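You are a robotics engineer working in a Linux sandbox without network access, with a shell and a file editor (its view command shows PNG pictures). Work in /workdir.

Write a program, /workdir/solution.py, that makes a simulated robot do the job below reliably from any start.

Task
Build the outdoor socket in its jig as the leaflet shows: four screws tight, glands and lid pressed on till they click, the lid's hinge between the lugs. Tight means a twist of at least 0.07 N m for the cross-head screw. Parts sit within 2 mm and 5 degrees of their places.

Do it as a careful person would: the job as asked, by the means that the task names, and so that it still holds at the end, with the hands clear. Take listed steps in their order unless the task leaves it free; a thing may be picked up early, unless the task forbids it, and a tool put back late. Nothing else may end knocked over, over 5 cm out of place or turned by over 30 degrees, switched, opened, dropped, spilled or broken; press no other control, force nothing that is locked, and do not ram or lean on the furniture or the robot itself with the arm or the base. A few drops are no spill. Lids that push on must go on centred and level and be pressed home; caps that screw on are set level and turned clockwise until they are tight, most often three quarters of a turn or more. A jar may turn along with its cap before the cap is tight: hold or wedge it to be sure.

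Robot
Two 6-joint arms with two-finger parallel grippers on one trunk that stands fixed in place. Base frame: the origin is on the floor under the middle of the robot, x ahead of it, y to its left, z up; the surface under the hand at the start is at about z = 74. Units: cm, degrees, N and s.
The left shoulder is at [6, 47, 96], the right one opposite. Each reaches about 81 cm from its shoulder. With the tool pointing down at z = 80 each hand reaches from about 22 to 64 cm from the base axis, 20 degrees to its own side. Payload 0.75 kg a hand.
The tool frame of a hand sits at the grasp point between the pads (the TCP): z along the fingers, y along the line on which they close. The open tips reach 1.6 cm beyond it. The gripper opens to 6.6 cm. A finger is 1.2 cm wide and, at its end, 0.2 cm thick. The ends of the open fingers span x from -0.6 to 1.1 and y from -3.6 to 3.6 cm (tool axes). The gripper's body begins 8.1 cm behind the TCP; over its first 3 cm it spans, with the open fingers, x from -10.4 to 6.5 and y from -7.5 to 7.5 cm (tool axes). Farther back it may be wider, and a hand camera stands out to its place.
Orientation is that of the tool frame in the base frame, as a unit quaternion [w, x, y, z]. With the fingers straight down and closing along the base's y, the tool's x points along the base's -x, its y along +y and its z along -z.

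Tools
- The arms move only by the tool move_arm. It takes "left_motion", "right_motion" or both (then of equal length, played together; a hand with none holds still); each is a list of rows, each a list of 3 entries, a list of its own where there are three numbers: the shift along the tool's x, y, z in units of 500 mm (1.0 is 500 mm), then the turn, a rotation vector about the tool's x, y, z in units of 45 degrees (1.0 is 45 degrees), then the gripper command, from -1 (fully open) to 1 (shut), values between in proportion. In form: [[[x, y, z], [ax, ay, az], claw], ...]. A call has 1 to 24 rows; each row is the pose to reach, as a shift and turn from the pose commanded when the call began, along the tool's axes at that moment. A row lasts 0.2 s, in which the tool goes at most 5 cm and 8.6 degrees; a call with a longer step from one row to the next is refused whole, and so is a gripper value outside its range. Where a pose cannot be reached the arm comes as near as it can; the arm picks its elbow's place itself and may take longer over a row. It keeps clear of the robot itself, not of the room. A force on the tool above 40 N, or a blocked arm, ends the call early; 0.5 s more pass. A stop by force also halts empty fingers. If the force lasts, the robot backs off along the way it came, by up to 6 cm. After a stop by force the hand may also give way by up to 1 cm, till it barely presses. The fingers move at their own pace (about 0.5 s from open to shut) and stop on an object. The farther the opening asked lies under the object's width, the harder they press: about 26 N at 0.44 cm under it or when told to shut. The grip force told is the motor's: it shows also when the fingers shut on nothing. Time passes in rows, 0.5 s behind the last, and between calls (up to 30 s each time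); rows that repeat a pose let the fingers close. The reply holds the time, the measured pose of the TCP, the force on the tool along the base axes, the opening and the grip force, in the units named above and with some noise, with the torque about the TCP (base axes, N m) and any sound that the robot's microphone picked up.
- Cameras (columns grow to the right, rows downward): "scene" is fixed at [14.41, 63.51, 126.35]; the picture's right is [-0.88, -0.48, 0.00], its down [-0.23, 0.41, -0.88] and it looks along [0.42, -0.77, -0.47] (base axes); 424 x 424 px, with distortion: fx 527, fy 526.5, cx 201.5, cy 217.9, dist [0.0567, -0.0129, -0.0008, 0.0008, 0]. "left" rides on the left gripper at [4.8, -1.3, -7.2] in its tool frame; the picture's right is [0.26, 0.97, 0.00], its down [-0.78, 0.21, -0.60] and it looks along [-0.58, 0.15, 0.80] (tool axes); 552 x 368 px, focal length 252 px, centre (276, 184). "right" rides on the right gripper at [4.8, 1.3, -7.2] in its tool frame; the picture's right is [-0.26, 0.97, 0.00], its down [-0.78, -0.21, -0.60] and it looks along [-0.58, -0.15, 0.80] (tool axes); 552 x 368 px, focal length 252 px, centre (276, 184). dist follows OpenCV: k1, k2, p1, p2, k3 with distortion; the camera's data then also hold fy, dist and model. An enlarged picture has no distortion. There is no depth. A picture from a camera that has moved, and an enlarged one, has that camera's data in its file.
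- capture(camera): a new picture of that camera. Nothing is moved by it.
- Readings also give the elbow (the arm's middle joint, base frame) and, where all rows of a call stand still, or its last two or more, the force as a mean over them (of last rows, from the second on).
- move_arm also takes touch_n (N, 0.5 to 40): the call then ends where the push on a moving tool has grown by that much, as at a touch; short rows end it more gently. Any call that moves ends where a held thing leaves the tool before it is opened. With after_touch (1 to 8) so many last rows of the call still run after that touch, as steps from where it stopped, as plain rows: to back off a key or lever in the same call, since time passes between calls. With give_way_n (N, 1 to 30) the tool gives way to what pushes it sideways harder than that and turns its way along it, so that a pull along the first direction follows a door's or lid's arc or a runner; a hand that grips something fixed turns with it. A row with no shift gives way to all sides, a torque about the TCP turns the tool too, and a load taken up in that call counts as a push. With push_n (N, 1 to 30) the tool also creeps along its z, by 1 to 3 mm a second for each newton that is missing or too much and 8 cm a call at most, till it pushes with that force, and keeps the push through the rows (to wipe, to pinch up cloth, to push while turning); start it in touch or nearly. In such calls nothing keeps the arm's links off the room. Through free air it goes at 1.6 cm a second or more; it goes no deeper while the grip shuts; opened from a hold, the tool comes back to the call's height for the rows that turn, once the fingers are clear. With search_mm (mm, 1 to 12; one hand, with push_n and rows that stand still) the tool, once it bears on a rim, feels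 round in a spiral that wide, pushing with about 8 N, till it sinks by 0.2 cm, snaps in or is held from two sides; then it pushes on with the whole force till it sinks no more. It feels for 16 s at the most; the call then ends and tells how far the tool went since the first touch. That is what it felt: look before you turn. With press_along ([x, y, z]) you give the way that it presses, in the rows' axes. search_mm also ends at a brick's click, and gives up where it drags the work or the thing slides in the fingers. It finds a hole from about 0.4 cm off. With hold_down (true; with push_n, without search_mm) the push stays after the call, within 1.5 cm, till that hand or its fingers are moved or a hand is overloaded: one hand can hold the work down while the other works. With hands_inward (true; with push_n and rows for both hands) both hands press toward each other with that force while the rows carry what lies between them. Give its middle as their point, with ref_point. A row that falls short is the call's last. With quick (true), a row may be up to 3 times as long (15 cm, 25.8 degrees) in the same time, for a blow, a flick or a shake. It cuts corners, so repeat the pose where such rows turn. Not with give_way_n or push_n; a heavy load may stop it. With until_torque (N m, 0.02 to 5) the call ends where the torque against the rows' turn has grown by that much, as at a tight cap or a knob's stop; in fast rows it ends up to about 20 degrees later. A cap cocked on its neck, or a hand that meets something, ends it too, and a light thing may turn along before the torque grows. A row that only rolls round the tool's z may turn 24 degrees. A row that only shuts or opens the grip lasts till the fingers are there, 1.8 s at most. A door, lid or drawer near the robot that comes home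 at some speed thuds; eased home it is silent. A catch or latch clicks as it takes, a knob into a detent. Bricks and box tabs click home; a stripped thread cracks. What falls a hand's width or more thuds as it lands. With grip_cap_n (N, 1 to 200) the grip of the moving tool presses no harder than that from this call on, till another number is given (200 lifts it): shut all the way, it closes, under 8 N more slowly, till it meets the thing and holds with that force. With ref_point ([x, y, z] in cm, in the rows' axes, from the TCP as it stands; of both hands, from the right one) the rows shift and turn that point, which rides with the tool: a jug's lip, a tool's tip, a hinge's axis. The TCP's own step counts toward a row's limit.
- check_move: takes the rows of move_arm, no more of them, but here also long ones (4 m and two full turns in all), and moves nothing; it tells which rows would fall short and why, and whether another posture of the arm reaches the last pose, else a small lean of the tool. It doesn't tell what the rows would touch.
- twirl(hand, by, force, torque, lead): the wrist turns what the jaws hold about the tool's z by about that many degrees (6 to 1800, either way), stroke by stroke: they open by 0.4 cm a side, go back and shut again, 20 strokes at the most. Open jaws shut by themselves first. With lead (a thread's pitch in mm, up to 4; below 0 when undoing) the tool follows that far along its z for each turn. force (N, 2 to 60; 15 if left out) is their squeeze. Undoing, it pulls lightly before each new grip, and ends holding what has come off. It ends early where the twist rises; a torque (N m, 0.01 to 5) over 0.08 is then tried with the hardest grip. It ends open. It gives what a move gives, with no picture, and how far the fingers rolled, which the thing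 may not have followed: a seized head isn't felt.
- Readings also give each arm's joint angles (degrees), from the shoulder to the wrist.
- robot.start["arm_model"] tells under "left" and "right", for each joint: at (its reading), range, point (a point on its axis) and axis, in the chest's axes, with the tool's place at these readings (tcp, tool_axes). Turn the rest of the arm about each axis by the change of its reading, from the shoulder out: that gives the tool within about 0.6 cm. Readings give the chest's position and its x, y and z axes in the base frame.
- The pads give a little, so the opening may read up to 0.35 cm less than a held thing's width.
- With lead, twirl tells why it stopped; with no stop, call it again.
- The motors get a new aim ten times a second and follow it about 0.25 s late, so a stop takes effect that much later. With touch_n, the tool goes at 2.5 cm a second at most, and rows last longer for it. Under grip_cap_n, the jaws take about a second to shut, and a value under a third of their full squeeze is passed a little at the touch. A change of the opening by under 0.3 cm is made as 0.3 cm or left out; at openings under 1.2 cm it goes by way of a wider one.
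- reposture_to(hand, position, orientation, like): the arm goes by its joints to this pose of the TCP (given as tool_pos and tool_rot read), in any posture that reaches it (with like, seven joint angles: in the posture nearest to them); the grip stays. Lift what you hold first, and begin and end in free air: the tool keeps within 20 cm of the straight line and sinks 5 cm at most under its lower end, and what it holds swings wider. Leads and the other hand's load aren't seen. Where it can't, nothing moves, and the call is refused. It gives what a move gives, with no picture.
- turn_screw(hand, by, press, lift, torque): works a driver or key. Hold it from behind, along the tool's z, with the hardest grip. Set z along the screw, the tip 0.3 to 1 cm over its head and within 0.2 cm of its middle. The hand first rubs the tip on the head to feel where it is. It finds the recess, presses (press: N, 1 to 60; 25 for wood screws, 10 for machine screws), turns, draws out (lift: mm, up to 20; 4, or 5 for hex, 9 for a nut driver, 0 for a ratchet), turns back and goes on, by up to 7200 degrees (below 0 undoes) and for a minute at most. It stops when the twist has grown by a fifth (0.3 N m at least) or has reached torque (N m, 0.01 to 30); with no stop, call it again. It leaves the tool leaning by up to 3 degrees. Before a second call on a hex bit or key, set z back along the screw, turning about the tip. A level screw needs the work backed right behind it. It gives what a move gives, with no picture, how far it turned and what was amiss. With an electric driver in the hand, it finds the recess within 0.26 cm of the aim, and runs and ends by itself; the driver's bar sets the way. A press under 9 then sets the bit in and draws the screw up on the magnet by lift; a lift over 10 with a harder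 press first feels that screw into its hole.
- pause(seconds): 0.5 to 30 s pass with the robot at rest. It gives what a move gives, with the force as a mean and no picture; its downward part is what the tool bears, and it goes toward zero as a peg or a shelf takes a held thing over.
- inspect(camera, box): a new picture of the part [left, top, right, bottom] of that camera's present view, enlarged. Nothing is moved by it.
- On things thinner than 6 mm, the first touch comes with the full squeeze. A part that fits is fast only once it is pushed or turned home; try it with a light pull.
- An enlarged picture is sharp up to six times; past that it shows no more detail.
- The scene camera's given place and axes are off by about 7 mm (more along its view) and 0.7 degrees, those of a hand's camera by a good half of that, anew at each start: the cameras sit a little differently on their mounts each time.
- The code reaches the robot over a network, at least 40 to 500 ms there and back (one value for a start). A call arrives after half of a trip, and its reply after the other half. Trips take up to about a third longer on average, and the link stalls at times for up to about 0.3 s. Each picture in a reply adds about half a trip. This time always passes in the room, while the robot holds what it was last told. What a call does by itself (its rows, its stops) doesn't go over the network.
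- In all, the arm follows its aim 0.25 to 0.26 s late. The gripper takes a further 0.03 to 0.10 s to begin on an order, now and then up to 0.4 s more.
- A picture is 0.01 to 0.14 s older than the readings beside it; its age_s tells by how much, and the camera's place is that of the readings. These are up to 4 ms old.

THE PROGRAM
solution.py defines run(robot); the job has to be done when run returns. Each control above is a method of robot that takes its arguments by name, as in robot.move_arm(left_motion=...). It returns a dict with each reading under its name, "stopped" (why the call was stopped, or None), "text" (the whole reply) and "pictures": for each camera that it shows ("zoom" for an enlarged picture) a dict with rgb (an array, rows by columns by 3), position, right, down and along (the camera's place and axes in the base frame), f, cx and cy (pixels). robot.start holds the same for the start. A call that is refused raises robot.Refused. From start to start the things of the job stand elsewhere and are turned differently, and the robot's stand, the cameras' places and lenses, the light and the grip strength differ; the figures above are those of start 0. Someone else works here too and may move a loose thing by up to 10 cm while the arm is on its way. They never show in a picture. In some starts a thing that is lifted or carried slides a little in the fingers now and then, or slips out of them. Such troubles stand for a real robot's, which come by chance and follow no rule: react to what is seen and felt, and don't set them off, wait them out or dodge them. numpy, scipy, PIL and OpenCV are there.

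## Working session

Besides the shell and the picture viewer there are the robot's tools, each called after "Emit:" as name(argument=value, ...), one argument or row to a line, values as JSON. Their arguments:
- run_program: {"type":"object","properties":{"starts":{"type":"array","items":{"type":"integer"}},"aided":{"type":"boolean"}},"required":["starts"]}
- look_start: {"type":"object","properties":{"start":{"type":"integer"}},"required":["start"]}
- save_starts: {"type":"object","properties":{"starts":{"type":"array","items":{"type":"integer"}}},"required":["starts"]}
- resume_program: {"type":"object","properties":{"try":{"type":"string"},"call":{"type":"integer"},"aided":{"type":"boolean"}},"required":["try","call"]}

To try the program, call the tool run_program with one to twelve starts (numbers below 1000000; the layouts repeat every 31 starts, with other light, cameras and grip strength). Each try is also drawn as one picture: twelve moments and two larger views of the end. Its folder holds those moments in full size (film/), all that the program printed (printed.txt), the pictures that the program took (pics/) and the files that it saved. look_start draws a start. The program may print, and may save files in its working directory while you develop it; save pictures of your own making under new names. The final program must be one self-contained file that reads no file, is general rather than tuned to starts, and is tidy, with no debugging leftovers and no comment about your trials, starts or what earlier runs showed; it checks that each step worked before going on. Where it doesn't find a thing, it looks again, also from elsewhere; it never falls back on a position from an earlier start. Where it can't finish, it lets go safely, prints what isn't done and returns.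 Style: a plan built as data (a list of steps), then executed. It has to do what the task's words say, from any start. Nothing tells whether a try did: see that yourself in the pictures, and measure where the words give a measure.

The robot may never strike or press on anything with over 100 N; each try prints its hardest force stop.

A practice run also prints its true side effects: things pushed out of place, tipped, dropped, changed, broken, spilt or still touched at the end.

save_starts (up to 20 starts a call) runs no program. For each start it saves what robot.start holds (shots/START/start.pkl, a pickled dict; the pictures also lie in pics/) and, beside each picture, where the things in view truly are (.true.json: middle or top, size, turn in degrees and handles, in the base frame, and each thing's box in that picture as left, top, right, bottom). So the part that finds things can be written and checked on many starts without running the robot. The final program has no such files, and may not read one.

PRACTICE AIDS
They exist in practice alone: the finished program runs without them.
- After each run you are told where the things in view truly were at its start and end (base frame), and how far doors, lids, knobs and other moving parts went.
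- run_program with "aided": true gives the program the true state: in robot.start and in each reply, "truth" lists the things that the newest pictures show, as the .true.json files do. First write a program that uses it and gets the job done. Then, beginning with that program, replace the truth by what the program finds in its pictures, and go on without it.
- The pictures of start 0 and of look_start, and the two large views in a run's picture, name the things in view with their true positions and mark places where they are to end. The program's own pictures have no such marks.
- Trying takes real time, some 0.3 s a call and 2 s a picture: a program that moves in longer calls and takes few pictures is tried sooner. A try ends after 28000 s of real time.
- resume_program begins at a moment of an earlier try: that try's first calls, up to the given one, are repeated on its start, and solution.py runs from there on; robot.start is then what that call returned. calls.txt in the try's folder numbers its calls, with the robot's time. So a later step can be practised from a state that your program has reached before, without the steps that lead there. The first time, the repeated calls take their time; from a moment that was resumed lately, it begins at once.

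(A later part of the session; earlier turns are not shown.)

View /tmp/a.png

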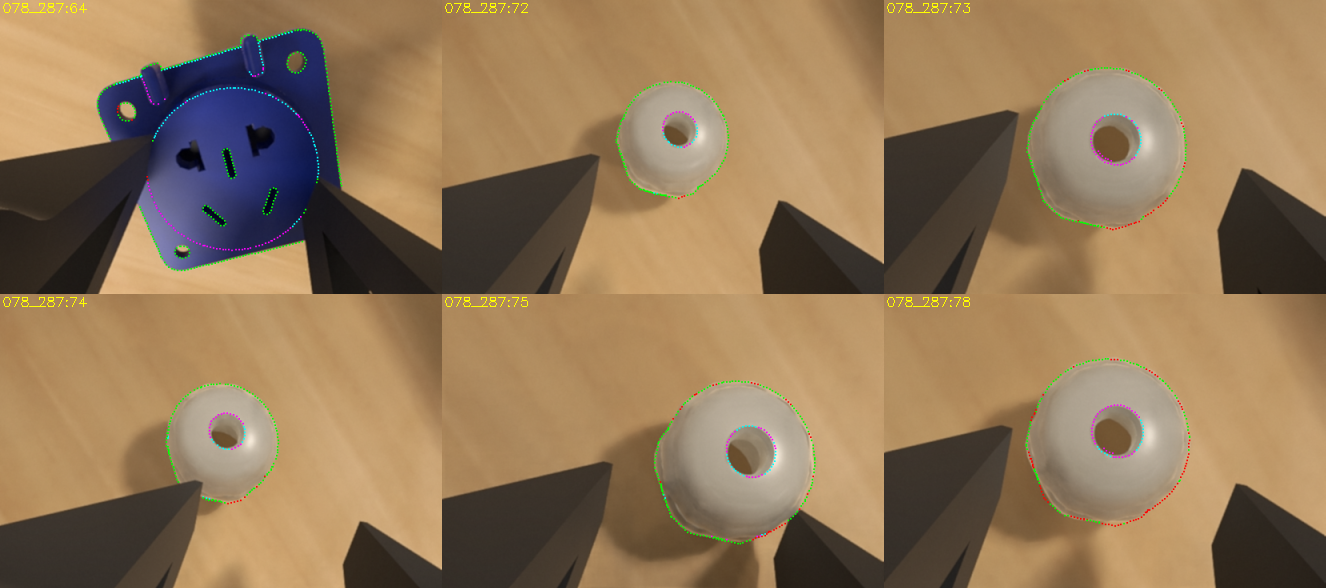

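```bash
cd /workdir && export OMP_NUM_THREADS=1 OPENBLAS_NUM_THREADS=1 && awk "/^STEP 6 /,/^STEP 7 /" runs/078_start287/dev.txt | cut -c1-260 | sed -n 50,85p; cat src/50_arm.py
```

```text
  [268 p71] r sees left gland 0.87 n309 reach 1.1 d [-0.02 -0.02 -0.06] [-0.3 -0.8  0.3]
    chi 1.8 [ 0.   -0.    0.06  0.49  0.68  0.  ] [0.01 0.01 0.04 0.6  0.51 1.35] [-0.7 -0.1  0.   1.9 -0.7  1.5 -0.1  0.3 -0.1]
  review lid 479 313 (np.int64(318), np.float64(0.0))
[269] plan ('left gland', (False,), 'left', 59, array([-0.11, -0.07,  0.84]), 'F', array([55.6, -6.6]), -150, array([ 0.3 , -0.8 , -0.52]), True)
[270] jaws (3.0, 2.99)
  [276 p72] l sees left gland 0.88 n216 reach 1.7 d [-0.23 -0.06  0.02] [ 0.1 -1.7 -0.2]
    chi 6.2 [-0.    0.   -0.02  0.3   1.66  0.  ] [0.01 0.01 0.04 0.52 0.45 1.32] [-0.1  0.  -0.1 -0.6 -1.3 -1.1 -0.3  0.8 -0.1]
  [278 p73] l sees left gland 0.81 n312 reach 0.8 d [ 0.02 -0.01 -0.04] [-0.1 -0.4 -0.1]
    chi 0.5 [ 0.   -0.    0.04  0.2   0.37 -0.  ] [0.01 0.01 0.03 0.53 0.44 1.28] [-0.2  0.  -0.1 -0.6 -1.2 -1.2 -0.2  0.8 -0.1]
  [286] STOPPED stopped in row 8 (left hand): the force on the tool passed its limit at 41 N (the readings are from after the stop); the commanded pose is now the measured one
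TROUBLE in 6 press in the left gland : the left arm was stopped: stopped in row 8 (left hand): the force on the tool passed its limit at 41 N (the readings are from after the stop); the commanded pose is now the measured one
  review lid 479 311 (np.int64(313), np.float64(0.0))
[287] plan ('left gland', (False,), 'left', 59, array([-0.11, -0.06,  0.84]), 'F', array([55.6, -6.6]), -150, array([ 0.3 , -0.8 , -0.52]), True)
[288] jaws (3.0, 2.99)
  [291 p74] l sees left gland 0.81 n225 reach 1.7 d [ 0.02  0.02 -0.03] [ 0.4 -0.2 -1.1]
    chi 0.5 [ 0.    0.    0.03 -0.29  0.32  0.01] [0.01 0.01 0.03 0.51 0.48 1.37] [-0.1  0.  -0.1 -0.6 -1.2 -1.2 -0.2  0.8 -0.1]
  [293 p75] l sees left gland 0.80 n307 reach 0.7 d [-0.77  0.82 -0.  ] [ 0.2 -0.1  0.2]
    chi 0.1 [ 0.   0.   0.  -0.2  0.1  0. ] [0.01 0.01 0.02 0.49 0.4  1.25] [-0.1  0.  -0.2 -0.6 -1.2 -1.2 -0.3  0.8 -0.1]
  [295 p76] l sees left gland 0.65 n310 reach 0.7 d [-0.5   0.37  0.02] [ 0.7 -0.4  0.8]
    chi 1.7 [-0.   -0.   -0.02 -0.53  0.58  0.01] [0.01 0.01 0.03 0.48 0.41 1.37] [-0.1  0.  -0.2 -0.6 -1.1 -1.1 -0.3  0.8 -0.1]
  [297 p77] l sees left gland 0.65 n310 reach 0.7 d [-0.17  0.05  0.01] [ 0.5 -0.4  0.9]
    chi 0.9 [-0.   -0.   -0.01 -0.34  0.48  0.01] [0.01 0.01 0.03 0.5  0.43 1.38] [-0.1  0.1 -0.3 -0.7 -1.1 -1.1 -0.3  0.8 -0.1]
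  [299 p78] l sees left gland 0.66 n314 reach 0.7 d [-0.03 -0.01 -0.03] [-0.   0.   0.7]
    chi 0.2 [ 0.    0.    0.03  0.04 -0.01 -0.  ] [0.01 0.01 0.03 0.52 0.45 1.37] [-0.1  0.1 -0.3 -0.7 -1.1 -1.1 -0.3  0.8 -0.1]
[303] settle (array([ 0.02, -0.02,  0.05]), array([-0.21,  0.09, -0.22]))
[305] jaws (0, 2.14)
  [307 p79] l sees left gland 0.39 n323 reach 0.3 d [-0.01 -0.01  0.02] [-1.4  1.3 -0.3]
  [307 p79] l sees left gland 0.42 n315 reach 0.8 d [-0.43 -0.22 -1.19] [-9.   7.6  9.4]
[307] pick (True, 2.14, array([ 0.  ,  0.  , -0.05,  0.18, -0.14,  0.22]))
  doubt 0.27
  [311 p80] l sees jig 0.66 n858 reach 0.8 d [-0.31 -0.23  0.06] [ 0.1  0.1 -0.2]
    chi 4.3 [ 0.31  0.23 -0.06 -0.14 -0.1   0.22] [0.01 0.02 0.01 0.18 0.1  0.15] [ 0.2  0.1 -0.1 -0.8 -1.2 -0.9 -0.3  0.7 -0.1]
  doubt 0.03
  doubt 0.03
  doubt 0.03
  [314 p81] l sees left gland 0.43 n324 reach 0.2 d [ 0.02 -0.01  0.02] [-0.2  0.5 -0.2]

# ---------------------------------------------------------------- the arms

class Trouble(Exception):
    """A step did not go as it should."""


class Slipped(Trouble):
    """What the hand held has left it."""


OPEN = 6.6
TIP = np.array([0.375, 0, 1.6])          # between the fingers' ends, in the tool's frame
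TOOL_AXES = np.array([[0.0, 0, 1], [0, 1, 0], [-1, 0, 0]])
# Joints: heading, upper arm's pitch, elbow's bend, forearm's roll, wrist's pitch, wrist's roll.
JOINT_LOW = np.array([-170, -175, 5, -175, -100, -175.0])
JOINT_HIGH = np.array([170, -9.2, 140, 175, 121, 175.0])
MARGINS = np.array([1, 1, 3, 2, 1, 2])                       # how much room to its limits each needs
EASY = np.array([0, -60, 60, 0, 60, 0.0])
FRICTION = np.array([0.35, 0.72, 0.5, 0.15, 0.2, 0.25])      # half of each joint's dead band
SAG = np.array([0, 0.65, -0.25, 0, 0.35, 0])                 # where each rests, from its aim
STIFFNESS = np.array([125.0, 440, 390, 100, 200, 60])        # N cm per degree
# How far the readings may be off: for each joint, for the shoulder's place, and for what is left over at the tool.
ERRORS = np.array([0.7, 0.6, 0.6, 2.0, 1.6, 2.5, 0.6, 0.6, 0.2, 0.06, 0.06, 0.06, 0.25, 0.25, 0.25])


def about(axis, angle):
    c, s = math.cos(math.radians(angle)), math.sin(math.radians(angle))
    return np.array([[[1, 0, 0], [0, c, -s], [0, s, c]], [[c, 0, s], [0, 1, 0], [-s, 0, c]],
                     [[c, -s, 0], [s, c, 0], [0, 0, 1]]][axis])


class Arm:
    """One arm, steered by its joints so that their friction and softness can be made up for.

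    The hand truly lies a little off the pose that the motors read.  A Kalman filter learns the
    `errors` behind that from what its camera sees.
    """

    def __init__(self, robot, side):
        self.robot, self.side = robot, side
        self.sign = 1 if side == 'right' else -1
        model = robot.start['arm_model'][side]
        points = np.array(model['point'])
        self.shoulder = points[1] + robot.start['chest position']
        self.upper, self.fore = norm(points[3] - points[1]), norm(points[5] - points[3])
        self.hand = norm(model['tcp'] - points[5])
        self.errors, self.covariance = np.zeros(len(ERRORS)), np.diag(ERRORS ** 2)
        self.held = self.grip = self.grasped = self.lifted = None
        self.heard = ''
        self.read(robot.start)
        self.lens = Picture(robot.start['pictures'][side])
        self.camera = inv(self.reading) @ self.lens.T
        self.aim, self.sighted, self.claw = self.q.copy(), self.q, -1.0
        self.sag, self.way = SAG.copy(), np.zeros(6)

    # ---- kinematics

    def read(self, reply):
        w, x, y, z = reply[self.side + '_tool_rot']
        self.reading = pose(reply[self.side + '_tool_pos'], Rotation.from_quat([x, y, z, w]).as_matrix())
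        wrist = np.array(reply[self.side + '_joint angles'][4:]) * (self.sign, 1, self.sign)
        self.q = min(self.postures(self.reading), key=lambda q: np.abs(wrap(q[3:] - wrist)).sum())
        self.width = reply[self.side + '_grip_width']
        self.force = np.array(reply.get(self.side + '_mean force', reply[self.side + '_wrist_force']))

    @property
    def T(self):
        return self.tool(self.q)

    def links(self, q):
        """The tool's pose as it would be read, and a point on each joint's axis with the axis."""
        base = about(2, q[0])
        elbow = self.shoulder + base @ about(1, q[1])[:, 0] * self.upper
        fore = base @ about(1, q[1] + q[2])
        wrist = elbow + fore[:, 0] * self.fore
        rolled = fore @ about(0, q[3])
        hand = rolled @ about(1, q[4]) @ about(0, q[5])
        points = np.array([self.shoulder, self.shoulder, elbow, wrist, wrist, wrist])
        axes = np.array([Z, base[:, 1], base[:, 1], fore[:, 0], rolled[:, 1], hand[:, 0]])
        return pose(wrist + hand[:, 0] * self.hand, hand @ TOOL_AXES), points, axes

    def true_links(self, q):
        T, points, axes = self.links(q + self.errors[:6])
        return pose(self.errors[6:9]) @ T @ twist(self.errors[9:]), points + self.errors[6:9], axes

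    def tool(self, q):
        return self.true_links(q)[0]

    def postures(self, reading):
        """The two sets of joint angles that give a reading, whether the joints allow them or not."""
        x, y, z = reading[:3, 3] - reading[:3, 2] * self.hand - self.shoulder
        c = (x * x + y * y + z * z - self.upper ** 2 - self.fore ** 2) / (2 * self.upper * self.fore)
        bend = math.acos(min(max(c, -1), 1))
        pitch = -math.atan2(z, math.hypot(x, y)) - math.atan2(
            self.fore * math.sin(bend), self.upper + self.fore * math.cos(bend))
        arm = [math.degrees(a) for a in (math.atan2(y, x), pitch, bend)]
        W = (about(2, arm[0]) @ about(1, arm[1] + arm[2])).T @ reading[:3, :3] @ TOOL_AXES.T
        a, b, c = np.degrees([math.atan2(W[1, 0], -W[2, 0]), math.acos(min(max(W[0, 0], -1), 1)),
                              math.atan2(W[0, 1], W[0, 2])])
        return np.array([arm + [a, b, c], arm + [wrap(a + 180), -b, wrap(c + 180)]])

    def true_postures(self, T):
        return self.postures(pose(-self.errors[6:9]) @ T @ twist(-self.errors[9:])) - self.errors[:6]

    def solve(self, T, near=EASY, spare=0.0):
        """Joint angles for a tool pose, the wrist as near to `near` as may be; None if there are none."""
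        both = self.true_postures(T)
        return min(both[self.leeway(both) > spare], key=lambda q: np.abs(q - near)[3:] @ (1, 1, 0.3), default=None)

    def nearest(self, T, q):
        """Joint angles near q for a tool pose, or None.  The hand leans a little about its fingers' ends if it must."""
        def miss(p):
            return untwist(inv(T @ pose(TIP)) @ self.tool(p) @ pose(TIP)) * (1, 1, 1, 0.03, 0.03, 0.03)

        found = self.solve(T, q)
        if found is None or np.abs(found - q).max() > 40:
            low, high = JOINT_LOW + 0.2 * MARGINS, JOINT_HIGH - 0.2 * MARGINS
            found = least_squares(lambda p: np.r_[miss(p), 0.002 * (p - q)],
                                  np.clip(q, low + 0.01, high - 0.01), bounds=(low, high)).x
        return found if norm(miss(found)) < 0.3 else None

    def through(self, poses, spare=0.0):
        """Joint angles for tool poses that lie near each other, all with the wrist bent the same way, or None."""
        def strain(way):
            return np.abs(way[0] - EASY)[3:] @ (1, 1, 0.3) + 100 * max(3 - self.leeway(way).min(), 0)

        ways = np.stack([self.true_postures(T) for T in poses], 1)
        good = (self.leeway(ways).min(1) > spare) & (np.abs(ways - ways[:, :1]).max((1, 2)) < 45)
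        return min(ways[good], key=strain, default=None)

    @staticmethod
    def leeway(q):
        return (np.minimum(q - JOINT_LOW, JOINT_HIGH - q) / MARGINS).min(-1)

    def line(self, T, step=1.0, q=None):
        """Joint angles along the straight way to a pose."""
        path = [self.q if q is None else q]
        start = self.tool(path[0])
        d = untwist(inv(start) @ T)
        count = int(np.ceil(max(norm(d[:3]) / step, norm(d[3:]) / (3 * step), 1e-3)))
        for k in range(1, count + 1):
            path.append(self.nearest(start @ twist(d * k / count), path[-1]))
            if path[-1] is None or np.abs(path[-1] - path[-2]).max() > 40:
                raise Trouble('the %s arm cannot go straight to where it should' % self.side)
        return path[1:]

    def give(self, q, force, point):
        """How far the joints yield to a force that the tool exerts at a point of its frame."""
        T, points, axes = self.links(q)
        return np.sum(axes * np.cross(apply(T, point) - points, force), 1) / STIFFNESS

    @staticmethod
    def apart(a, b):
        return np.abs(a - b) @ (1, 1, 0.6, 0.3, 0.3, 0.2)

    def off(self, T, point=TIP):
        """From where a point of the tool would be at pose T to where it is."""
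        return apply(self.T, point) - apply(T, point)

    # ---- errors of the readings

    def slopes(self, frame, q):
        """How each error shifts and turns a frame that rides with the tool, in that frame's own axes."""
        T, points, axes = self.true_links(q)
        turns = np.vstack([axes, np.zeros((6, 3)), T[:3, :3].T])
        shifts = np.radians(np.cross(turns, frame[:3, 3] - np.vstack([points, np.tile(T[:3, 3], (9, 1))])))
        shifts[6:12] = np.vstack([np.eye(3), T[:3, :3].T])
        return np.hstack([shifts @ frame[:3, :3], turns @ frame[:3, :3]]).T

    def doubt(self, frame, q=None):
        """Covariance of the pose in which the hand will find a frame of the room."""
        H = self.slopes(frame, self.q if q is None else q)
        return H @ self.covariance @ H.T

    def age(self):
        """What is left over at the tool holds only near the posture in which it was seen."""
        kept = np.r_[np.full(9, 0.99995), np.full(6, 0.85 * math.exp(-self.apart(self.q, self.sighted) / 40))]
        self.covariance = self.covariance * np.outer(kept, kept) + np.diag((1 - kept ** 2) * ERRORS ** 2)
        self.errors, self.sighted = self.errors * kept, self.q

    def forget(self):
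        self.covariance = self.covariance + np.diag(0.05 * ERRORS ** 2)

    def correct(self, seen, noise, known, loose, limit=60):
        """Learns from a thing that is `seen` in the tool's frame and `known` in the room, each with its covariance.

        Gives the thing's likeliest pose; None if the two differ by more than `limit` times their variance.
        """
        before, P = self.errors, self.covariance
        for _ in range(3):
            H = self.slopes(self.T @ seen, self.q)
            miss = untwist(inv(self.T @ seen) @ known) + H @ (self.errors - before)
            weight = inv(H @ P @ H.T + noise + loose)
            self.errors = before + P @ H.T @ weight @ miss
        print('    chi %.1f' % (miss @ weight @ miss), miss.round(2), np.sqrt(np.diag(noise)).round(2), self.errors[:9].round(1))  # DEV
        if miss @ weight @ miss > limit:
            self.errors = before
            return None
        self.covariance = P - P @ H.T @ weight @ H @ P
        return known @ twist(-loose @ weight @ miss)

    # ---- moves

    def rows(self, aims):
        start = inv(self.links(self.aim)[0])
        steps = [untwist(start @ self.links(q)[0]) for q in aims]
        for last, d in zip(steps, steps[1:]):
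            d[3:] = min(d[3:], d[3:] - 360 * unit(d[3:]), key=lambda turn: norm(turn - last[3:]))
        return {self.side + '_motion': [[(d[:3] / 50).tolist(), (d[3:] / 45).tolist(), float(self.claw)]
                                        for d in steps]}

    def allowed(self, path):
        """Whether the robot lets the arm along a path.  It is asked most closely where the wrist is nearly straight."""
        length = np.cumsum([1 + 40 / (abs(q[4]) + 4) for q in path])
        marks = np.unique(np.searchsorted(length, np.linspace(0, length[-1], 25)[1:]))
        return 'short' not in self.robot.check_move(**self.rows([path[k] for k in marks]))['text']

    def send(self, aims, rest=1, **options):
        """Has the motors run through these joint angles.  Tells why they stopped early, if so."""
        path = [self.aim]
        for q in aims:
            for pieces in itertools.count(1):
                piece = [path[-1] + (q - path[-1]) * k / pieces for k in range(pieces + 1)]
                tools = [self.links(p)[0] for p in piece]
                steps = np.array([untwist(inv(a) @ b) for a, b in zip(tools, tools[1:])])
                if norm(steps[:, :3], axis=1).max() < 4.5 and norm(steps[:, 3:], axis=1).max() < 8:
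                    break
            path += piece[1:]
        path = path[1:] + path[-1:] * rest
        for part in np.array_split(path, (len(path) + 23) // 24):
            reply = self.robot.move_arm(**self.rows(part), **options)
            self.read(reply)
            self.aim = part[-1].copy()
            self.heard += reply['text']
            if reply['stopped']:
                self.aim = self.q.copy()
            if self.held and self.width < max(self.grasped - 0.6, self.grasped / 2):
                lost, self.held = self.held, None
                lost.T = self.T @ self.grip
                lost.lose(fallen=True)
                raise Slipped('the %s slipped out of the fingers' % lost.name)
            if reply['stopped']:
                return reply['stopped']
            if 'out of reach' in reply['text']:
                self.reset()
                raise Trouble('the %s arm fell short of a pose' % self.side)
        return None

    def reset(self):
        """Makes the pose that is commanded the one that is read."""
        x, y, z, w = Rotation.from_matrix(self.reading[:3, :3]).as_quat()
        self.aim = self.q.copy()
        with contextlib.suppress(self.robot.Refused):
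            self.read(self.robot.reposture_to(hand=self.side, position=self.reading[:3, 3].tolist(),
                                              orientation=[w, x, y, z]))

    def follow(self, path, learn=0.6, rest=1, **options):
        """Runs the joints along a path, each aimed ahead by its friction and its sag."""
        start, last, aims = self.q, self.q, []
        way = np.where(np.abs(path[-1] - start) > 0.05, np.sign(path[-1] - start), 0)
        for k, q in enumerate(path):
            moving = np.abs(q - last) > 0.25
            way = np.where(moving, np.sign(q - last), way)
            last = np.where(moving, q, last)
            aims += [p + way * FRICTION - self.sag for p in ([start, q] if k == 0 else [q])]
        stopped = self.send(aims, rest, **options)
        if not stopped:
            moved = np.abs(np.array(path) - start).max(0) > 0.3
            self.sag += learn * np.clip(self.q - path[-1], -1.5, 1.5) * moved
        self.way = way
        return stopped

    def go(self, T, step=1.0, **options):
        """Goes straight to a pose; more slowly where a load makes the arm trail so far that it counts as blocked."""
        for slowness in (1, 2, 4):
            stopped = self.follow(self.line(T, step / slowness), **options)
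            if not stopped:
                return
            if 'blocked' not in stopped:
                break
        raise Trouble('the %s arm was stopped: %s' % (self.side, stopped))

    def settle(self, T, way=-Z, point=TIP, within=0.08, depth=0.2, tries=6):
        """Comes to rest at T with every joint last turned as it will turn when going on along `way`.

        Tells whether a point of the tool got to `within` of its place across that way, and to `depth` along it.
        """
        q = self.line(T)[-1]
        back = self.line(pose(-way * 0.7) @ T, q=q)[-1] - q
        back = np.where(back < 0, -1, 1) * np.maximum(np.abs(back), 0.4)
        for attempt in range(tries):
            lead = self.line(self.tool(q + back))
            stopped = self.follow(lead + [q + back * k for k in (1, 0.65, 0.35, 0.15, 0)],
                                  learn=max(0.8 / (1 + attempt / 2), 0.3), rest=2)
            if stopped:
                raise Trouble('the %s arm was stopped: %s' % (self.side, stopped))
            if self.near(T, way, point, within, depth):
                return True
        return False

    def near(self, T, way, point, within, depth):
        off = self.off(T, point)
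        return norm(np.cross(off, way)) < within and abs(off @ way) < depth

    def adopt(self, T, way, point):
        """Takes the place where the hand rests as its aim, so that it goes on straight.  Gives T moved across to it."""
        self.sag = self.q + self.way * FRICTION - self.aim
        return pose(-way * (self.off(T, point) @ way)) @ self.T

    def feel(self, T, way, beyond, point=TIP, force=3.0, step=0.2):
        """Steps along `way` to T and `beyond` till it meets that force.  Gives how far short of T it is."""
        short, free = -self.off(T, point) @ way, self.force
        for left in np.arange(short - step, -beyond - step, -step):
            q = self.line(pose(-way * left) @ T)[-1]
            self.way = np.where(np.abs(q - self.q) > 0.5, np.sign(q - self.q), self.way)
            stopped = self.send([q + self.way * FRICTION - self.sag], rest=2)
            short = -self.off(T, point) @ way
            print('   feel left %.2f short %.2f' % (left, short), self.off(T, point).round(2), (self.force - free).round(1))  # DEV
            if stopped or (free - self.force) @ way > force or short - left > 0.6 + force / 12:
                break
        return short

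    def wriggle(self, T, way, point, strokes, depth, tries=1):
        """Bears on toward T, beyond what the tool touches, to one side after another.

        With several `tries` for a stroke, each is aimed farther by what friction has held the tool back.
        Tells whether it got to `depth` of T.
        """
        lag = np.zeros(3)
        for stroke in strokes:
            for _ in range(tries):
                aim = pose(stroke + lag) @ T
                if self.solve(aim) is not None:
                    self.go(aim, learn=0, rest=2)
                off = self.off(T, point)
                print('   wriggle', np.round(stroke, 2), lag.round(2), off.round(2), self.force.round(1))  # DEV
                if -off @ way < depth:
                    return True
                miss = np.cross(way, np.cross(stroke - off, way))
                if tries > 1 and norm(miss) > 0.08:
                    lag = np.clip(lag + np.clip(miss, -0.25, 0.25), -0.8, 0.8)
                else:
                    break
            lag = lag / 2
        return False

    def push(self, forces, point=TIP, T=None, rest=3):
        """Exerts these forces in turn at a point of the tool, which stays at T or where it is."""
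        q = self.q if T is None else self.line(T)[-1]
        loads = [self.give(q, force, point) for force in forces]
        return self.send([q - self.sag + d + np.clip(2 * d, -0.7 * FRICTION, 0.7 * FRICTION) for d in loads], rest)

    def jaws(self, opening, squeeze=200):
        """Sets the opening; 0 shuts the fingers with at most that force."""
        self.claw = float(np.clip(1 - 2 * opening / OPEN, -1, 1))
        for _ in range(4):
            before = self.width
            self.send([self.aim], rest=4, grip_cap_n=squeeze)
            if abs(self.width - opening) < 0.15 or abs(self.width - before) < 0.05:
                break
```

```bash
cd /workdir && export OMP_NUM_THREADS=1 OPENBLAS_NUM_THREADS=1 && cat dev/lib.py | head -60; ls runs/078_start287 runs/078_start287/pics | head -40; cat src/85_job.py
```

```text
import glob,sys
sys.path.insert(0,'/workdir/dev')
from u import save,mont,load,truth
import pickle,json,time
import os
for _f in sorted(glob.glob('/workdir/src/*.py')):
    if os.path.basename(_f)<os.environ.get('UPTO','89'): exec(compile(open(_f).read(),_f,'exec'))
np.set_printoptions(suppress=True,linewidth=200,precision=3)
def picfile(run,i):
    f=glob.glob(f'/workdir/runs/{run:03d}_*/pics/{i:03d}_*.png')[0]
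    d=json.load(open(f[:-3]+'json')); d['rgb']=cv2.imread(f)[...,::-1].copy(); return Picture(d)
def draw(pic,items,k=2,crop=True,gain=1.0):
    im=cv2.resize(np.clip(pic.rgb*float(gain),0,255).astype(np.uint8),None,fx=k,fy=k,interpolation=cv2.INTER_CUBIC); us=[]
    for i,(sh,T) in enumerate(items):
        o=Outline(pic,sh,T,[x for j,x in enumerate(items) if j!=i],3.0)
        if not len(o.P): continue
        u,n,off,w=o.search(pic,T,3); g=(w*np.exp(-.5*(off/1.)**2)).max(1)
        if i==0: us=u
        for p,q,sg in zip(u,g,o.signed):
            c=((0,255,0) if sg else (0,255,255)) if q>.3 else ((255,0,0) if sg else (255,0,255))
            x,y=np.round((p+.5)*k-.5).astype(int); im[max(y,0):y+2,max(x,0):x+2]=c
    if crop and len(us):
        a=np.maximum((us.min(0)-15)*k,0).astype(int); b=((us.max(0)+15)*k).astype(int); im=im[a[1]:b[1],a[0]:b[0]]
    return im
def tune(make,par,free,obs,iters=6,widths=(3,1.5,1),step=0.01,verbose=True,prior=None):
    "obs: list of [pic,T,others]; refines poses and the shape's parameters together"
    for it in range(iters):
        wd=widths[min(it*len(widths)//iters,len(widths)-1)]
        sh=make(**par); H=np.eye(len(free))/0.3**2; b=np.zeros(len(free))
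        shp=[make(**{**par,k:par[k]+step}) for k in free]; sc=[]
        from scipy.spatial import cKDTree
        for ob in obs:
            pic=ob[0]; f=refine(pic,sh,ob[1],ob[2],widths=(wd,),prior=prior); ob[1]=T=f.T; sc.append(f.score)
            o=Outline(pic,sh,T,ob[2],2.0); u,n,off,w=o.search(pic,T,int(2.5*wd+2))
            near=w*np.exp(-.5*(off/wd)**2); tot=near.sum(1); r=(near*off).sum(1)/np.maximum(tot,1e-9); W=tot/(tot+.25)
            J=o.slopes(pic,T,np.zeros(3)); K=[]
            for s2 in shp:
                o2=Outline(pic,s2,T,ob[2],2.0); u2,n2=o2.project(pic,T)
                dd,ii=cKDTree(np.c_[u2,n2*6]).query(np.c_[u,n*6])
                K.append(np.where(dd<2.5,np.sum((u2[ii]-u)*unit(n+n2[ii]),1)/step,0))
            K=np.array(K).T; A=(J.T*W)@J+(np.eye(6)*1e-3 if prior is None else prior); B=(J.T*W)@K; Ai=inv(A)
            H+=(K.T*W)@K-B.T@Ai@B; b+=(K.T*W)@r-B.T@Ai@((J.T*W)@r)
        d=np.linalg.solve(H,b)
        for k,x in zip(free,d): par[k]+=float(np.clip(x,-.15,.15))
    if verbose: print({k:round(v,3) for k,v in par.items()},'\n sd',np.sqrt(np.diag(inv(H))),'\n scores',np.round(sc,2))
    return par
def rectify(pic,T,o,a,b,ra,rb,ppc=40,gain=1.,grid=1.):
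    "plane o+a*s+b*t in the frame T (camera frame); s to the right, t upward"
    s=np.arange(ra[0],ra[1],1/ppc); t=np.arange(rb[1],rb[0],-1/ppc); S,Tt=np.meshgrid(s,t)
    u=pic.pixels(apply(T,np.array(o)+S[...,None]*np.array(a)+Tt[...,None]*np.array(b))).astype(np.float32)
    im=np.clip(cv2.remap(pic.rgb,u[...,0],u[...,1],cv2.INTER_CUBIC)*float(gain),0,255).astype(np.uint8)
    for x in np.arange(np.ceil(ra[0]/grid)*grid,ra[1],grid):
        i=int(round((x-ra[0])*ppc)); im[::4,min(i,im.shape[1]-1)]=(255,0,0) if abs(x)<1e-6 else (0,255,0); cv2.putText(im,f'{x:g}',(i+1,10),0,.35,(255,255,0))
    for y in np.arange(np.ceil(rb[0]/grid)*grid,rb[1],grid):
        j=int(round((rb[1]-y)*ppc)); im[min(j,im.shape[0]-1),::4]=(255,0,0) if abs(y)<1e-6 else (0,255,0); cv2.putText(im,f'{y:g}',(0,j-1),0,.35,(255,255,0))
    return im
def rundir(run): return sorted(glob.glob(f'/workdir/runs/{run}*'),key=len)[0]
def zoom(run,p):
    f=[f for f in sorted(glob.glob(rundir(run)+'/pics/*_zoom.png'),key=lambda f:int(f.split('/')[-1].split('_')[0])) if '/000_' not in f]
    n=pickle.load(open(rundir(run)+'/at_end.pkl','rb')).get('pics') or max(log(run))
runs/078_start287:
at_end.pkl
at_s0.pkl
at_s1.pkl
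at_s10.pkl
at_s11.pkl
at_s12.pkl
at_s13.pkl
at_s14.pkl
at_s15.pkl
at_s16.pkl
at_s17.pkl
at_s18.pkl
at_s19.pkl
at_s2.pkl
at_s3.pkl
at_s4.pkl
at_s5.pkl
at_s6.pkl
at_s7.pkl
at_s8.pkl
at_s9.pkl
calls.txt
dev.txt
film
film.png
log.pkl
pics
printed.txt
set.pkl
solution.py

runs/078_start287/pics:
000_left.json
000_left.png
000_right.json
000_right.png
000_scene.json
000_scene.png
003_zoom.json

# ---------------------------------------------------------------- the job

# Strokes to and fro across a hole.
SEEKING = np.vstack([[0, 0], ring(0.18, 5)[[0, 2, 4, 1, 3]], ring(0.35, 7)[[0, 3, 6, 2, 5, 1, 4]]])
# Places along the foot of the terminal strip where it may be pushed, each with the direction that it faces.
SHOVES = [(s * np.array(p), s * out) for s in (-1, 1)
          for p, out in (((1.7, 0, 0), X), ((-1.1, 0.8, 0), Y), ((0, 0.8, 0), Y), ((1.1, 0.8, 0), Y))]


class Job(Driving):
    """The steps of the leaflet."""

    errand = None
    retried = False
    shoves = 0

    def calibrate_cameras(self):
        for arm in self.arms:
            self.calibrate(arm)

    def calibrate_arms(self):
        """Finds the jig and looks at it from several places."""
        self.search([self.jig])
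        for side, position, heading, lean in LOOKOUTS:
            arm, T = getattr(self, side), pose(position, pointing(heading, lean))
            if self.in_view(arm, self.jig, T) > 0.7 and blur(arm.doubt(self.jig.T, arm.solve(T))) > 0.2:
                self.travel(arm, T)
                self.locate(arm, self.jig)

    def survey(self):
        self.search(self.things[:8])

    def fetch(self, part, aside=False, goals=()):
        """Gets a part into a hand that can take it to its seat or a goal, or else puts it `aside`.

        Gives the arm, the grip and the pose to bring it to.
        """
        self.stow_driver()
        arm = self.holder(part)
        self.retried = bool(arm) and not self.retried
        if arm:
            self.travel(arm, arm.lifted)
            self.regard(arm, 0.3, 4)
            if not self.retried:
                self.put_down(arm)
                if not arm.held and part.T is not None:
                    part.lose()
        for _ in range(14):
            if not self.holder(part):
                loose = [t for t in self.placed(part) if t in (self.box, self.strip, self.insert, self.lid)]
                self.search([self.carrier(part), *self.review([t for t in loose if not t.fixed])])
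                self.errand = self.plan(part, aside, goals)
                if not self.errand and goals:
                    break
                if not self.errand:
                    self.make_way(part)
                    continue
                if not self.pick(self.errand[0], part, self.errand[1]):
                    continue
            arm, grip, goal, last = self.errand
            if not last:
                self.set_down(arm, grip, goal)
            if last or aside:
                return arm, grip, goal
        raise Trouble('could not get hold of the ' + part.name)

    def make_way(self, part):
        """Puts aside what keeps the hands from a part or its seat, or else rakes the part out of its corner."""
        for other in (self.strip, self.gasket, self.insert, self.lid):
            if other is not part and other.T is not None and not other.fixed:
                T, other.T = other.T, None
                helps = self.plan(part)
                other.T = T
                if helps and self.plan(other, True):
                    self.fetch(other, True)
                    return
        seats = part.alike(self.jig.T @ part.seat)
        if self.carrier(part) is not part or not self.choices(part, part.grips, seats, True):
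            raise Trouble('there is no way to bring the %s to its place' % part.name)
        if part in self.screws and part.losses < 2:            # it is easily mistaken: look again first
            part.lose()
            raise Trouble('no hand gets at ' + part.name)
        self.rake(part)
        self.stow_driver()

    def sight_jig(self, arm, goal):
        """Unless the arm is known well in that posture, corrects it from one nearby in which the jig shows well."""
        def merit(T):
            q = arm.solve(T, goal, spare=1)
            if q is None or self.room(self.balls(arm, q, arm.width), self.placed()) < 1.5:
                return -np.inf
            return min(self.in_view(arm, self.jig, T), 0.6) - 0.006 * arm.apart(q, goal)

        shifts = itertools.product((-8, -4, -2, 0, 2, 4), range(-8, 9, 4), (0, 3, 7))
        views = [pose(shift) @ arm.tool(goal) for shift in shifts]
        for T in sorted(views, key=merit, reverse=True)[:4]:
            print('  doubt %.2f' % blur(arm.doubt(self.jig.T, goal)))  # DEV
            if blur(arm.doubt(self.jig.T, goal)) > 0.16 and merit(T) > -np.inf:
                self.travel(arm, arm.solve(T, goal))
                if not self.locate(arm, self.jig):
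                    arm.forget()

    def check_grip(self, arm, T):
        """Makes sure that the held part has not turned so far in the grip that the hand would meet something at T."""
        q = arm.solve(T, arm.q)
        if q is not None and arm.held is not self.driver:
            balls = self.balls(arm, q, arm.width, False)
            if self.room(balls[balls[:, 3] > 0], self.placed()) < -0.7:
                self.retried = True
                raise Trouble('the %s has turned in the fingers' % arm.held.name)

    def line_up(self, arm, seat, height, reference, within=0.08):
        """Brings the held part to rest on the axis of its seat, that far from it."""
        part, way, place = arm.held, -seat[:3, 2], inv(reference.T) @ seat
        for attempt in range(6):
            self.regard(arm)
            if not self.locate(arm, reference) and reference is not self.bore and blur(arm.doubt(seat)) > 0.2:
                raise Trouble('the %s does not show' % reference.name)
            T, point = reference.T @ place @ pose(Z * height) @ inv(arm.grip), apply(arm.grip, Z * part.shape.low[2])
            print('  line up', arm.off(T, point).round(2), rotvec(arm.T @ inv(T)).round(1))  # DEV
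            self.check_grip(arm, T)
            square = norm(rotvec(arm.T @ inv(T))) < 1.2 + attempt / 5
            if square and arm.near(T, way, point, within * 1.2 + attempt ** 2 / 100, 0.25):
                return T, point
            arm.settle(T, way, point, within * (1 + attempt / 4))
        raise Trouble('the %s cannot be lined up' % part.name)

    def bring(self, part):
        """Fetches a part and holds it before its seat."""
        arm, grip, seat = self.fetch(part)
        poses = [seat @ pose(Z * height) @ inv(arm.grip) for height in (part.lift, grip.drop)]
        self.check_grip(arm, poses[1])
        way = arm.through(poses)
        if way is not None:
            self.sight_jig(arm, way[0])
        self.travel(arm, *poses)
        return arm, grip, seat

    def leave(self, arm, grip, seat, away=4.0):
        """Lets go of a part at its seat and backs off."""
        part = self.release(arm, grip.loose)
        part.T, part.fixed = seat, True
        arm.go(pose(seat[:3, 2] * away) @ arm.T, step=0.6, rest=2)
        arm.jaws(OPEN)

    def sits(self, arm, part, seat):
        """Looks whether a part lies in its seat, and notes where it is.  None if it does not show."""
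        if not self.locate(arm, self.jig):
            return None
        pic = self.snap(arm, apply(part.T, part.shape.points), 1.0)
        if part in self.screws:
            fit, enough = self.match(arm, pic, part, [seat], 0.2, spread(0.15, 0.02, 6, 4), STANDING_SCREW), 0.47
            if fit.score < enough:                             # it may have stuck higher up in its hole
                stuck, enough = pose(Z * 0.8) @ seat, 0.6
                fit = self.match(arm, pic, part, [stuck], 0.4, spread(0.3, 0.1, 6, 6), STANDING_SCREW)
        else:
            fit, enough = self.match(arm, pic, part, [part.T], 0.6, spread(0.3, 0.3, 6, 4)), min(part.sure, 0.55)
        if fit.score < enough or fit.count < 60:
            return None
        seen = arm.T @ arm.camera @ fit.T
        sight = (seen - arm.T @ arm.camera)[:3, 3]
        misjudged = np.clip((seat - seen)[:3, 3] @ unit(sight), *np.array([-0.0008, 0.0008]) * (sight @ sight))
        off = untwist(inv(seat) @ pose(misjudged * unit(sight)) @ seen)
        print('  misfit', part.name, off)  # DEV
        part.fixed = all(np.less([norm(off[:2]), abs(off[2]), norm(off[3:])], part.misfit))
        part.T, part.askew = seat if part.fixed else seen, not part.fixed
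        return part.fixed

    def verify(self, part):
        """Makes sure that a part lies in its seat; in doubt, from other sides too.  The strip need only be near it."""
        seat, seen = part.T, False
        for arm, q in [(self.errand[0], None), *self.viewpoints(part.middle, 18)]:
            if q is not None:
                self.travel(arm, q)
            seen |= self.sits(arm, part, seat) is not None
            if seen and (part.fixed or part is self.strip):
                return
        if not seen:
            part.lose(fallen=True)
        raise Trouble('the %s does not sit right' % part.name)

    def fit(self, part, seat_it):
        """Brings a part, seats it in its own way and makes sure of it.  The jig is then known by the big ones too."""
        if not part.fixed:
            seat_it(*self.bring(part))
        self.verify(part)
        if part in (self.box, self.gasket, self.insert):
            self.jig.hold(self.jig.holds + [(part, inv(self.jig.T) @ part.T)])

    @staticmethod
    def work_in(arm, seat, point, depth, step=0.2):
        """Brings the held part along its seat's axis to `depth` of it, wriggling it where it catches."""
        T, way, strokes, arm.heard = seat @ inv(arm.grip), -seat[:3, 2], SEEKING @ seat[:3, :2].T, ''
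        for _ in range(3):
            short = arm.feel(T, way, 0.3, point, 4, step)
            aim = max(short - 0.6, 0)
            if short > depth and not arm.wriggle(pose(-way * aim) @ T, way, point, strokes, max(depth - aim, 0.3), 3):
                break
            if -arm.off(T, point) @ way < depth:
                return
        arm.go(pose(-way * arm.held.lift) @ T, step=0.4)
        raise Trouble('the %s does not go in' % arm.held.name)

    def press_home(self, arm, way, point, forces):
        """Pushes ever harder till there is a click."""
        T = arm.T
        for force in forces:
            arm.push([way * force * k for k in (0.7, 0.85, 1)], point, T)
            print('   press', force, arm.off(T, point).round(2), arm.force.round(1))  # DEV
            if 'snap' in arm.heard:
                break
        arm.push([way * force * k for k in (0.6, 0.3, 0)], point, arm.T)
        return 'snap' in arm.heard

    def poke(self, arm, spot):
        """Presses down on a spot under the hand with the shut fingers till there is a click."""
        point = min((TIP + X * x for x in (-0.48, 0.48)), key=lambda p: apply(arm.T, p)[2])
        T = pose(spot - apply(arm.T, point)) @ arm.T
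        arm.jaws(0)
        arm.settle(pose(Z * 0.9) @ T, point=point, within=0.15)
        arm.feel(T, -Z, 0.3, point)
        clicked = self.press_home(arm, -Z, point, (10, 15, 20, 25, 30, 34))
        arm.go(pose(Z * 4) @ T, step=0.6, rest=2)
        arm.jaws(OPEN)
        return clicked

    def seat_box(self, arm, grip, seat):
        _, point = self.line_up(arm, seat, 5.9, self.jig, 0.1)
        self.work_in(arm, seat, point, 0.4, step=0.4)
        self.leave(arm, grip, seat)

    def lay_strip(self, arm, grip, seat):
        """Lets the strip go over its pocket: lower down the fingers have no room to open."""
        self.line_up(arm, seat, 4.0, self.jig, 0.12)
        self.line_up(arm, seat, grip.drop, self.jig, 0.04)
        self.leave(arm, grip, seat, 5.0)

    def strip_astray(self):
        """How far the strip is turned from its seat if it is in the box, as it is if it shows nowhere; else None."""
        strip, seat = self.strip, self.jig.T @ self.strip.seat
        if self.holder(strip) or not self.box.fixed:
            return None
        with contextlib.suppress(Trouble):
            self.search([strip])
        if strip.T is None:
            return 180
        if norm((strip.middle - seat[:3, 3])[:2]) < 3:
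            return min(norm(rotvec(inv(T) @ strip.T)) for T in strip.alike(seat))
        return None

    def empty_box(self):
        """Takes the box out of the jig and tips the strip out of it, low over the table."""
        box, strip = self.box, self.strip
        self.detach(box)
        box.fixed, self.shoves = False, 0
        strip.T, strip.last_seen, strip.fallen, strip.losses = None, box.middle, True, 0
        tipped = [pose(Z * 2.5) @ box.resting(128 * axis) for axis in (X, Y)]
        try:
            arm, _, T = self.fetch(box, goals=[T for relay in self.relays(box, tipped) for T in box.alike(relay)])
            tool = T @ inv(arm.grip)
            self.travel(arm, pose(Z * 3) @ tool, tool)
            arm.go(tool, rest=8)
            strip.T = flat(*apply(T, Z * BOX_HEIGHT)[:2], TABLE)
            arm.go(pose(Z * 3) @ tool)
        finally:
            if self.holder(box):
                self.put_down(self.holder(box))
        strip.lose()

    def place_strip(self):
        """Gets the strip into its pocket.  If it has come to lie in the box the wrong way, it is first tipped out."""
        astray = self.strip_astray()
        if astray is not None and (astray > 40 or self.shoves > 20):
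            self.empty_box()
            astray = None
        if self.box not in dict(self.jig.holds):
            self.fit(self.box, self.seat_box)
        if astray is None:
            self.fit(self.strip, self.lay_strip)
        if not self.strip.fixed:
            self.nudge_strip()

    def nudge_strip(self):
        """Pushes the strip, which has caught on the rim of its pocket, with the driver's bit till it drops in."""
        def tool(tip, z):
            return pose(apply(seat, np.r_[np.clip(tip[:2], -2.25, 2.25), z]), upright) @ inv(arm.grip)

        strip = self.strip
        seat = min(strip.alike(self.jig.T @ strip.seat), key=lambda T: norm(rotvec(inv(T) @ strip.T)))
        arm = self.holder(self.driver) or self.take_driver()
        upright, _ = self.stance(arm, seat[:3, 3])
        self.travel(arm, tool(X, 7.5))
        for k in range(12):
            self.regard(arm)
            if self.sits(arm, strip, seat):
                break
            self.shoves += 1
            now = inv(seat) @ strip.T
            spot, out = max(SHOVES, key=lambda s: (apply(now, s[0]) - s[0]) @ (s[1] * (1, 1.6, 0) + 0.5 * Z))
            over = max((apply(now, spot) - spot) @ out, 0)
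            touch = apply(now, spot + Z) + 0.28 * out
            start, end = touch + 0.3 * out, touch - (over + 0.06 + 0.01 * k) * out
            print('  shove', spot, 'over %.2f' % over, start.round(2), end.round(2))  # DEV
            tip = arm.grip[:3, 3]
            arm.go(tool(start, 3.2), rest=2)
            arm.settle(tool(start, 2.3), point=tip, within=0.1)
            arm.go(tool(start, 0.75), step=0.3, rest=2)
            print('   down', arm.off(tool(start, 0.75), tip).round(2), arm.force)  # DEV
            arm.go(tool(end, 0.75), step=0.08, rest=2)
            print('   end', arm.off(tool(end, 0.75), tip).round(2), arm.force)  # DEV
            arm.go(tool(start, 0.9), step=0.2)
            arm.go(tool(start, 3.2), step=0.5, rest=2)
        arm.go(tool(X, 3.2))
        arm.go(tool(X, 7.5), rest=2)
        if not strip.fixed:
            raise Trouble('the terminal strip does not drop into its pocket')

    def press_in(self, gland):
        if gland.fixed:
            return
        arm, grip, seat = self.bring(gland)
        _, point = self.line_up(arm, seat, 1.2, self.jig, 0.06)
        self.work_in(arm, seat, point, 0.6)
        if not self.press_home(arm, -seat[:3, 2], point, (10, 14, 18, 22, 26)):
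            arm.go(seat @ pose(Z * gland.lift) @ inv(arm.grip), step=0.4)
            raise Trouble('the %s did not click' % gland.name)
        self.leave(arm, grip, seat, gland.lift)

    def seat_gasket(self, arm, grip, seat):
        self.line_up(arm, seat, 1.3, self.jig, 0.12)
        self.line_up(arm, seat, grip.drop, self.jig, 0.06)
        self.leave(arm, grip, seat)

    def seat_insert(self, arm, grip, seat):
        self.line_up(arm, seat, 3.5, self.jig, 0.2)
        _, point = self.line_up(arm, seat, 2.0, self.jig, 0.05)
        self.work_in(arm, seat, point, 0.9)
        self.leave(arm, grip, seat)

    def seat_screw(self, arm, grip, seat):
        """A screw pivots easily in the fingers: its tip is only rubbed sideways, and lifted to go ahead or back."""
        self.hole.T = pose(seat[:3, 3] - Z * 0.8)
        self.locate(arm, self.jig)
        self.locate(arm, self.hole, 0.15)
        for ahead in (0.04, 0.04, 0.14, -0.06, 0.22, -0.14):
            aim = self.hole.T[:3, 3] + ahead * unit(arm.T[:3, 2] * (1, 1, 0)) + 0.8 * Z
            above, point = self.line_up(arm, pose(aim, seat), 1.5, self.hole, 0.04)
            T = pose(-Z * 1.5) @ arm.adopt(above, -Z, point)
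            short = arm.feel(T, -Z, 0.0, point, force=2.0, step=0.25)
            if short > 0.9 and arm.wriggle(pose(Z * 0.72) @ T, -Z, point, np.outer((0, -0.2, 0.2), T[:3, 1]), 0.18, 2):
                short = arm.feel(T, -Z, 0.0, point, force=2.0, step=0.25)
            sunk = short < 0.38 or short < 0.9 and arm.wriggle(T, -Z, point, at_height(0.8 * SEEKING[:6], 0), 0.3, 2)
            if sunk and self.regard_screw(arm) < 50:
                self.leave(arm, grip, seat)
                return
            arm.go(pose(Z * 1.8) @ T, step=0.4, rest=2)
            if max(self.regard_screw(arm), angle_between(arm.grip[:3, 2], grip.T[2, :3])) > 30:
                self.retried = True
                break
        raise Trouble('%s does not go into its hole' % arm.held.name)

    def drive(self, screw):
        """Runs a screw in till the driver's clutch clicks."""
        arm = self.holder(self.driver) or self.take_driver()
        hole = apply(self.jig.T, screw.seat[:3, 3])
        head, _ = self.stance(arm, hole)
        self.travel(arm, pose(Z * 2) @ head @ inv(arm.grip))
        if self.locate(arm, self.jig) and self.locate(arm, screw, 0.2):
            head[:2, 3] += np.clip(screw.T[:3, 3] - hole, -0.08, 0.08)[:2]
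        _, tip = self.line_up(arm, head, 0.6, self.jig, 0.15)
        T = head @ inv(arm.grip)
        for _ in range(4):
            arm.settle(pose(-Z * 0.1) @ T, point=tip, within=0.08, depth=0.15)
            if arm.feel(T, -Z, 1.0, tip, force=1.5) < -0.15 and arm.near(T, Z, tip, 0.27, 1.0):    # in the recess
                break
        arm.heard, forces = '', np.linspace(2, 12, 5)
        for _ in range(8):
            arm.push([-Z * force for force in forces], tip, pose(Z * arm.off(T, tip)[2]) @ T, rest=10)
            forces = [12]
            if 'click' in arm.heard:
                break
        sunk = arm.near(pose(-Z * 0.8) @ T, Z, tip, 0.3, 0.25)
        print('   drive', arm.off(T, tip), arm.force)  # DEV
        arm.push([-Z * 6, -Z * 2], tip)
        unwound = arm.T @ arm.grip @ turned(Z * 3) @ inv(arm.grip)
        arm.go(unwound, step=0.3, rest=2)
        arm.go(pose(Z * 1.8) @ unwound, step=0.25, rest=2)
        if 'click' not in arm.heard or not sunk:
            raise Trouble('%s did not run in tight' % screw.name)
        screw.T = pose(hole - Z * 0.43)

    def stow_driver(self):
        arm = self.holder(self.driver)
        if not arm:
            return
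        self.bore.T = self.block.T
        mouth, _ = self.stance(arm, self.bore.T[:3, 3], -Z * BORE_DEPTH, yaw_of(self.block.T) + np.arange(-15, 16, 3))
        for aside in (0, 1.5, -1.5, 3):
            self.travel(arm, mouth @ pose((abs(aside), aside, 2.5)) @ inv(arm.grip))
            self.regard(arm)
            if self.locate(arm, self.bore, 1.2):
                break
        else:
            raise Trouble('the hole in the tool block does not show')
        _, tip = self.line_up(arm, pose(self.bore.T[:3, 3], mouth), 0.8, self.bore, 0.12)
        self.work_in(arm, pose(self.bore.T[:3, 3] - Z * BORE_DEPTH, mouth), tip, 0.9, step=0.4)
        arm.sag -= arm.give(arm.q, -Z * DRIVER_WEIGHT, TIP)
        arm.push([np.zeros(3)])
        self.release(arm, OPEN)
        self.driver.T = pose(self.bore.T[:3, 3] - Z * BORE_DEPTH, levelled(self.driver.T))
        self.driver.askew = True
        arm.go(arm.T @ pose(-Z * 7), rest=2)

    def seat_lid(self, arm, grip, seat):
        self.line_up(arm, seat, 1.8, self.jig, 0.15)
        _, point = self.line_up(arm, seat, 0.9, self.jig, 0.05)
        self.work_in(arm, seat, point, 0.37)
        self.leave(arm, grip, seat)
        self.lid.fixed = False
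        if 'snap' not in arm.heard and not self.poke(arm, apply(seat, Z * 0.95)):
            raise Trouble('the lid did not click')
        self.lid.fixed = True

    def clear_hands(self):
        for arm in self.arms:
            self.park(arm)

    def give_up(self):
        """Puts down what the hands hold and takes them clear."""
        for arm in self.arms:
            with contextlib.suppress(Trouble, self.robot.Refused):
                if arm.held is self.driver:
                    self.stow_driver()
                elif arm.held:
                    self.put_down(arm)
                self.park(arm)
```

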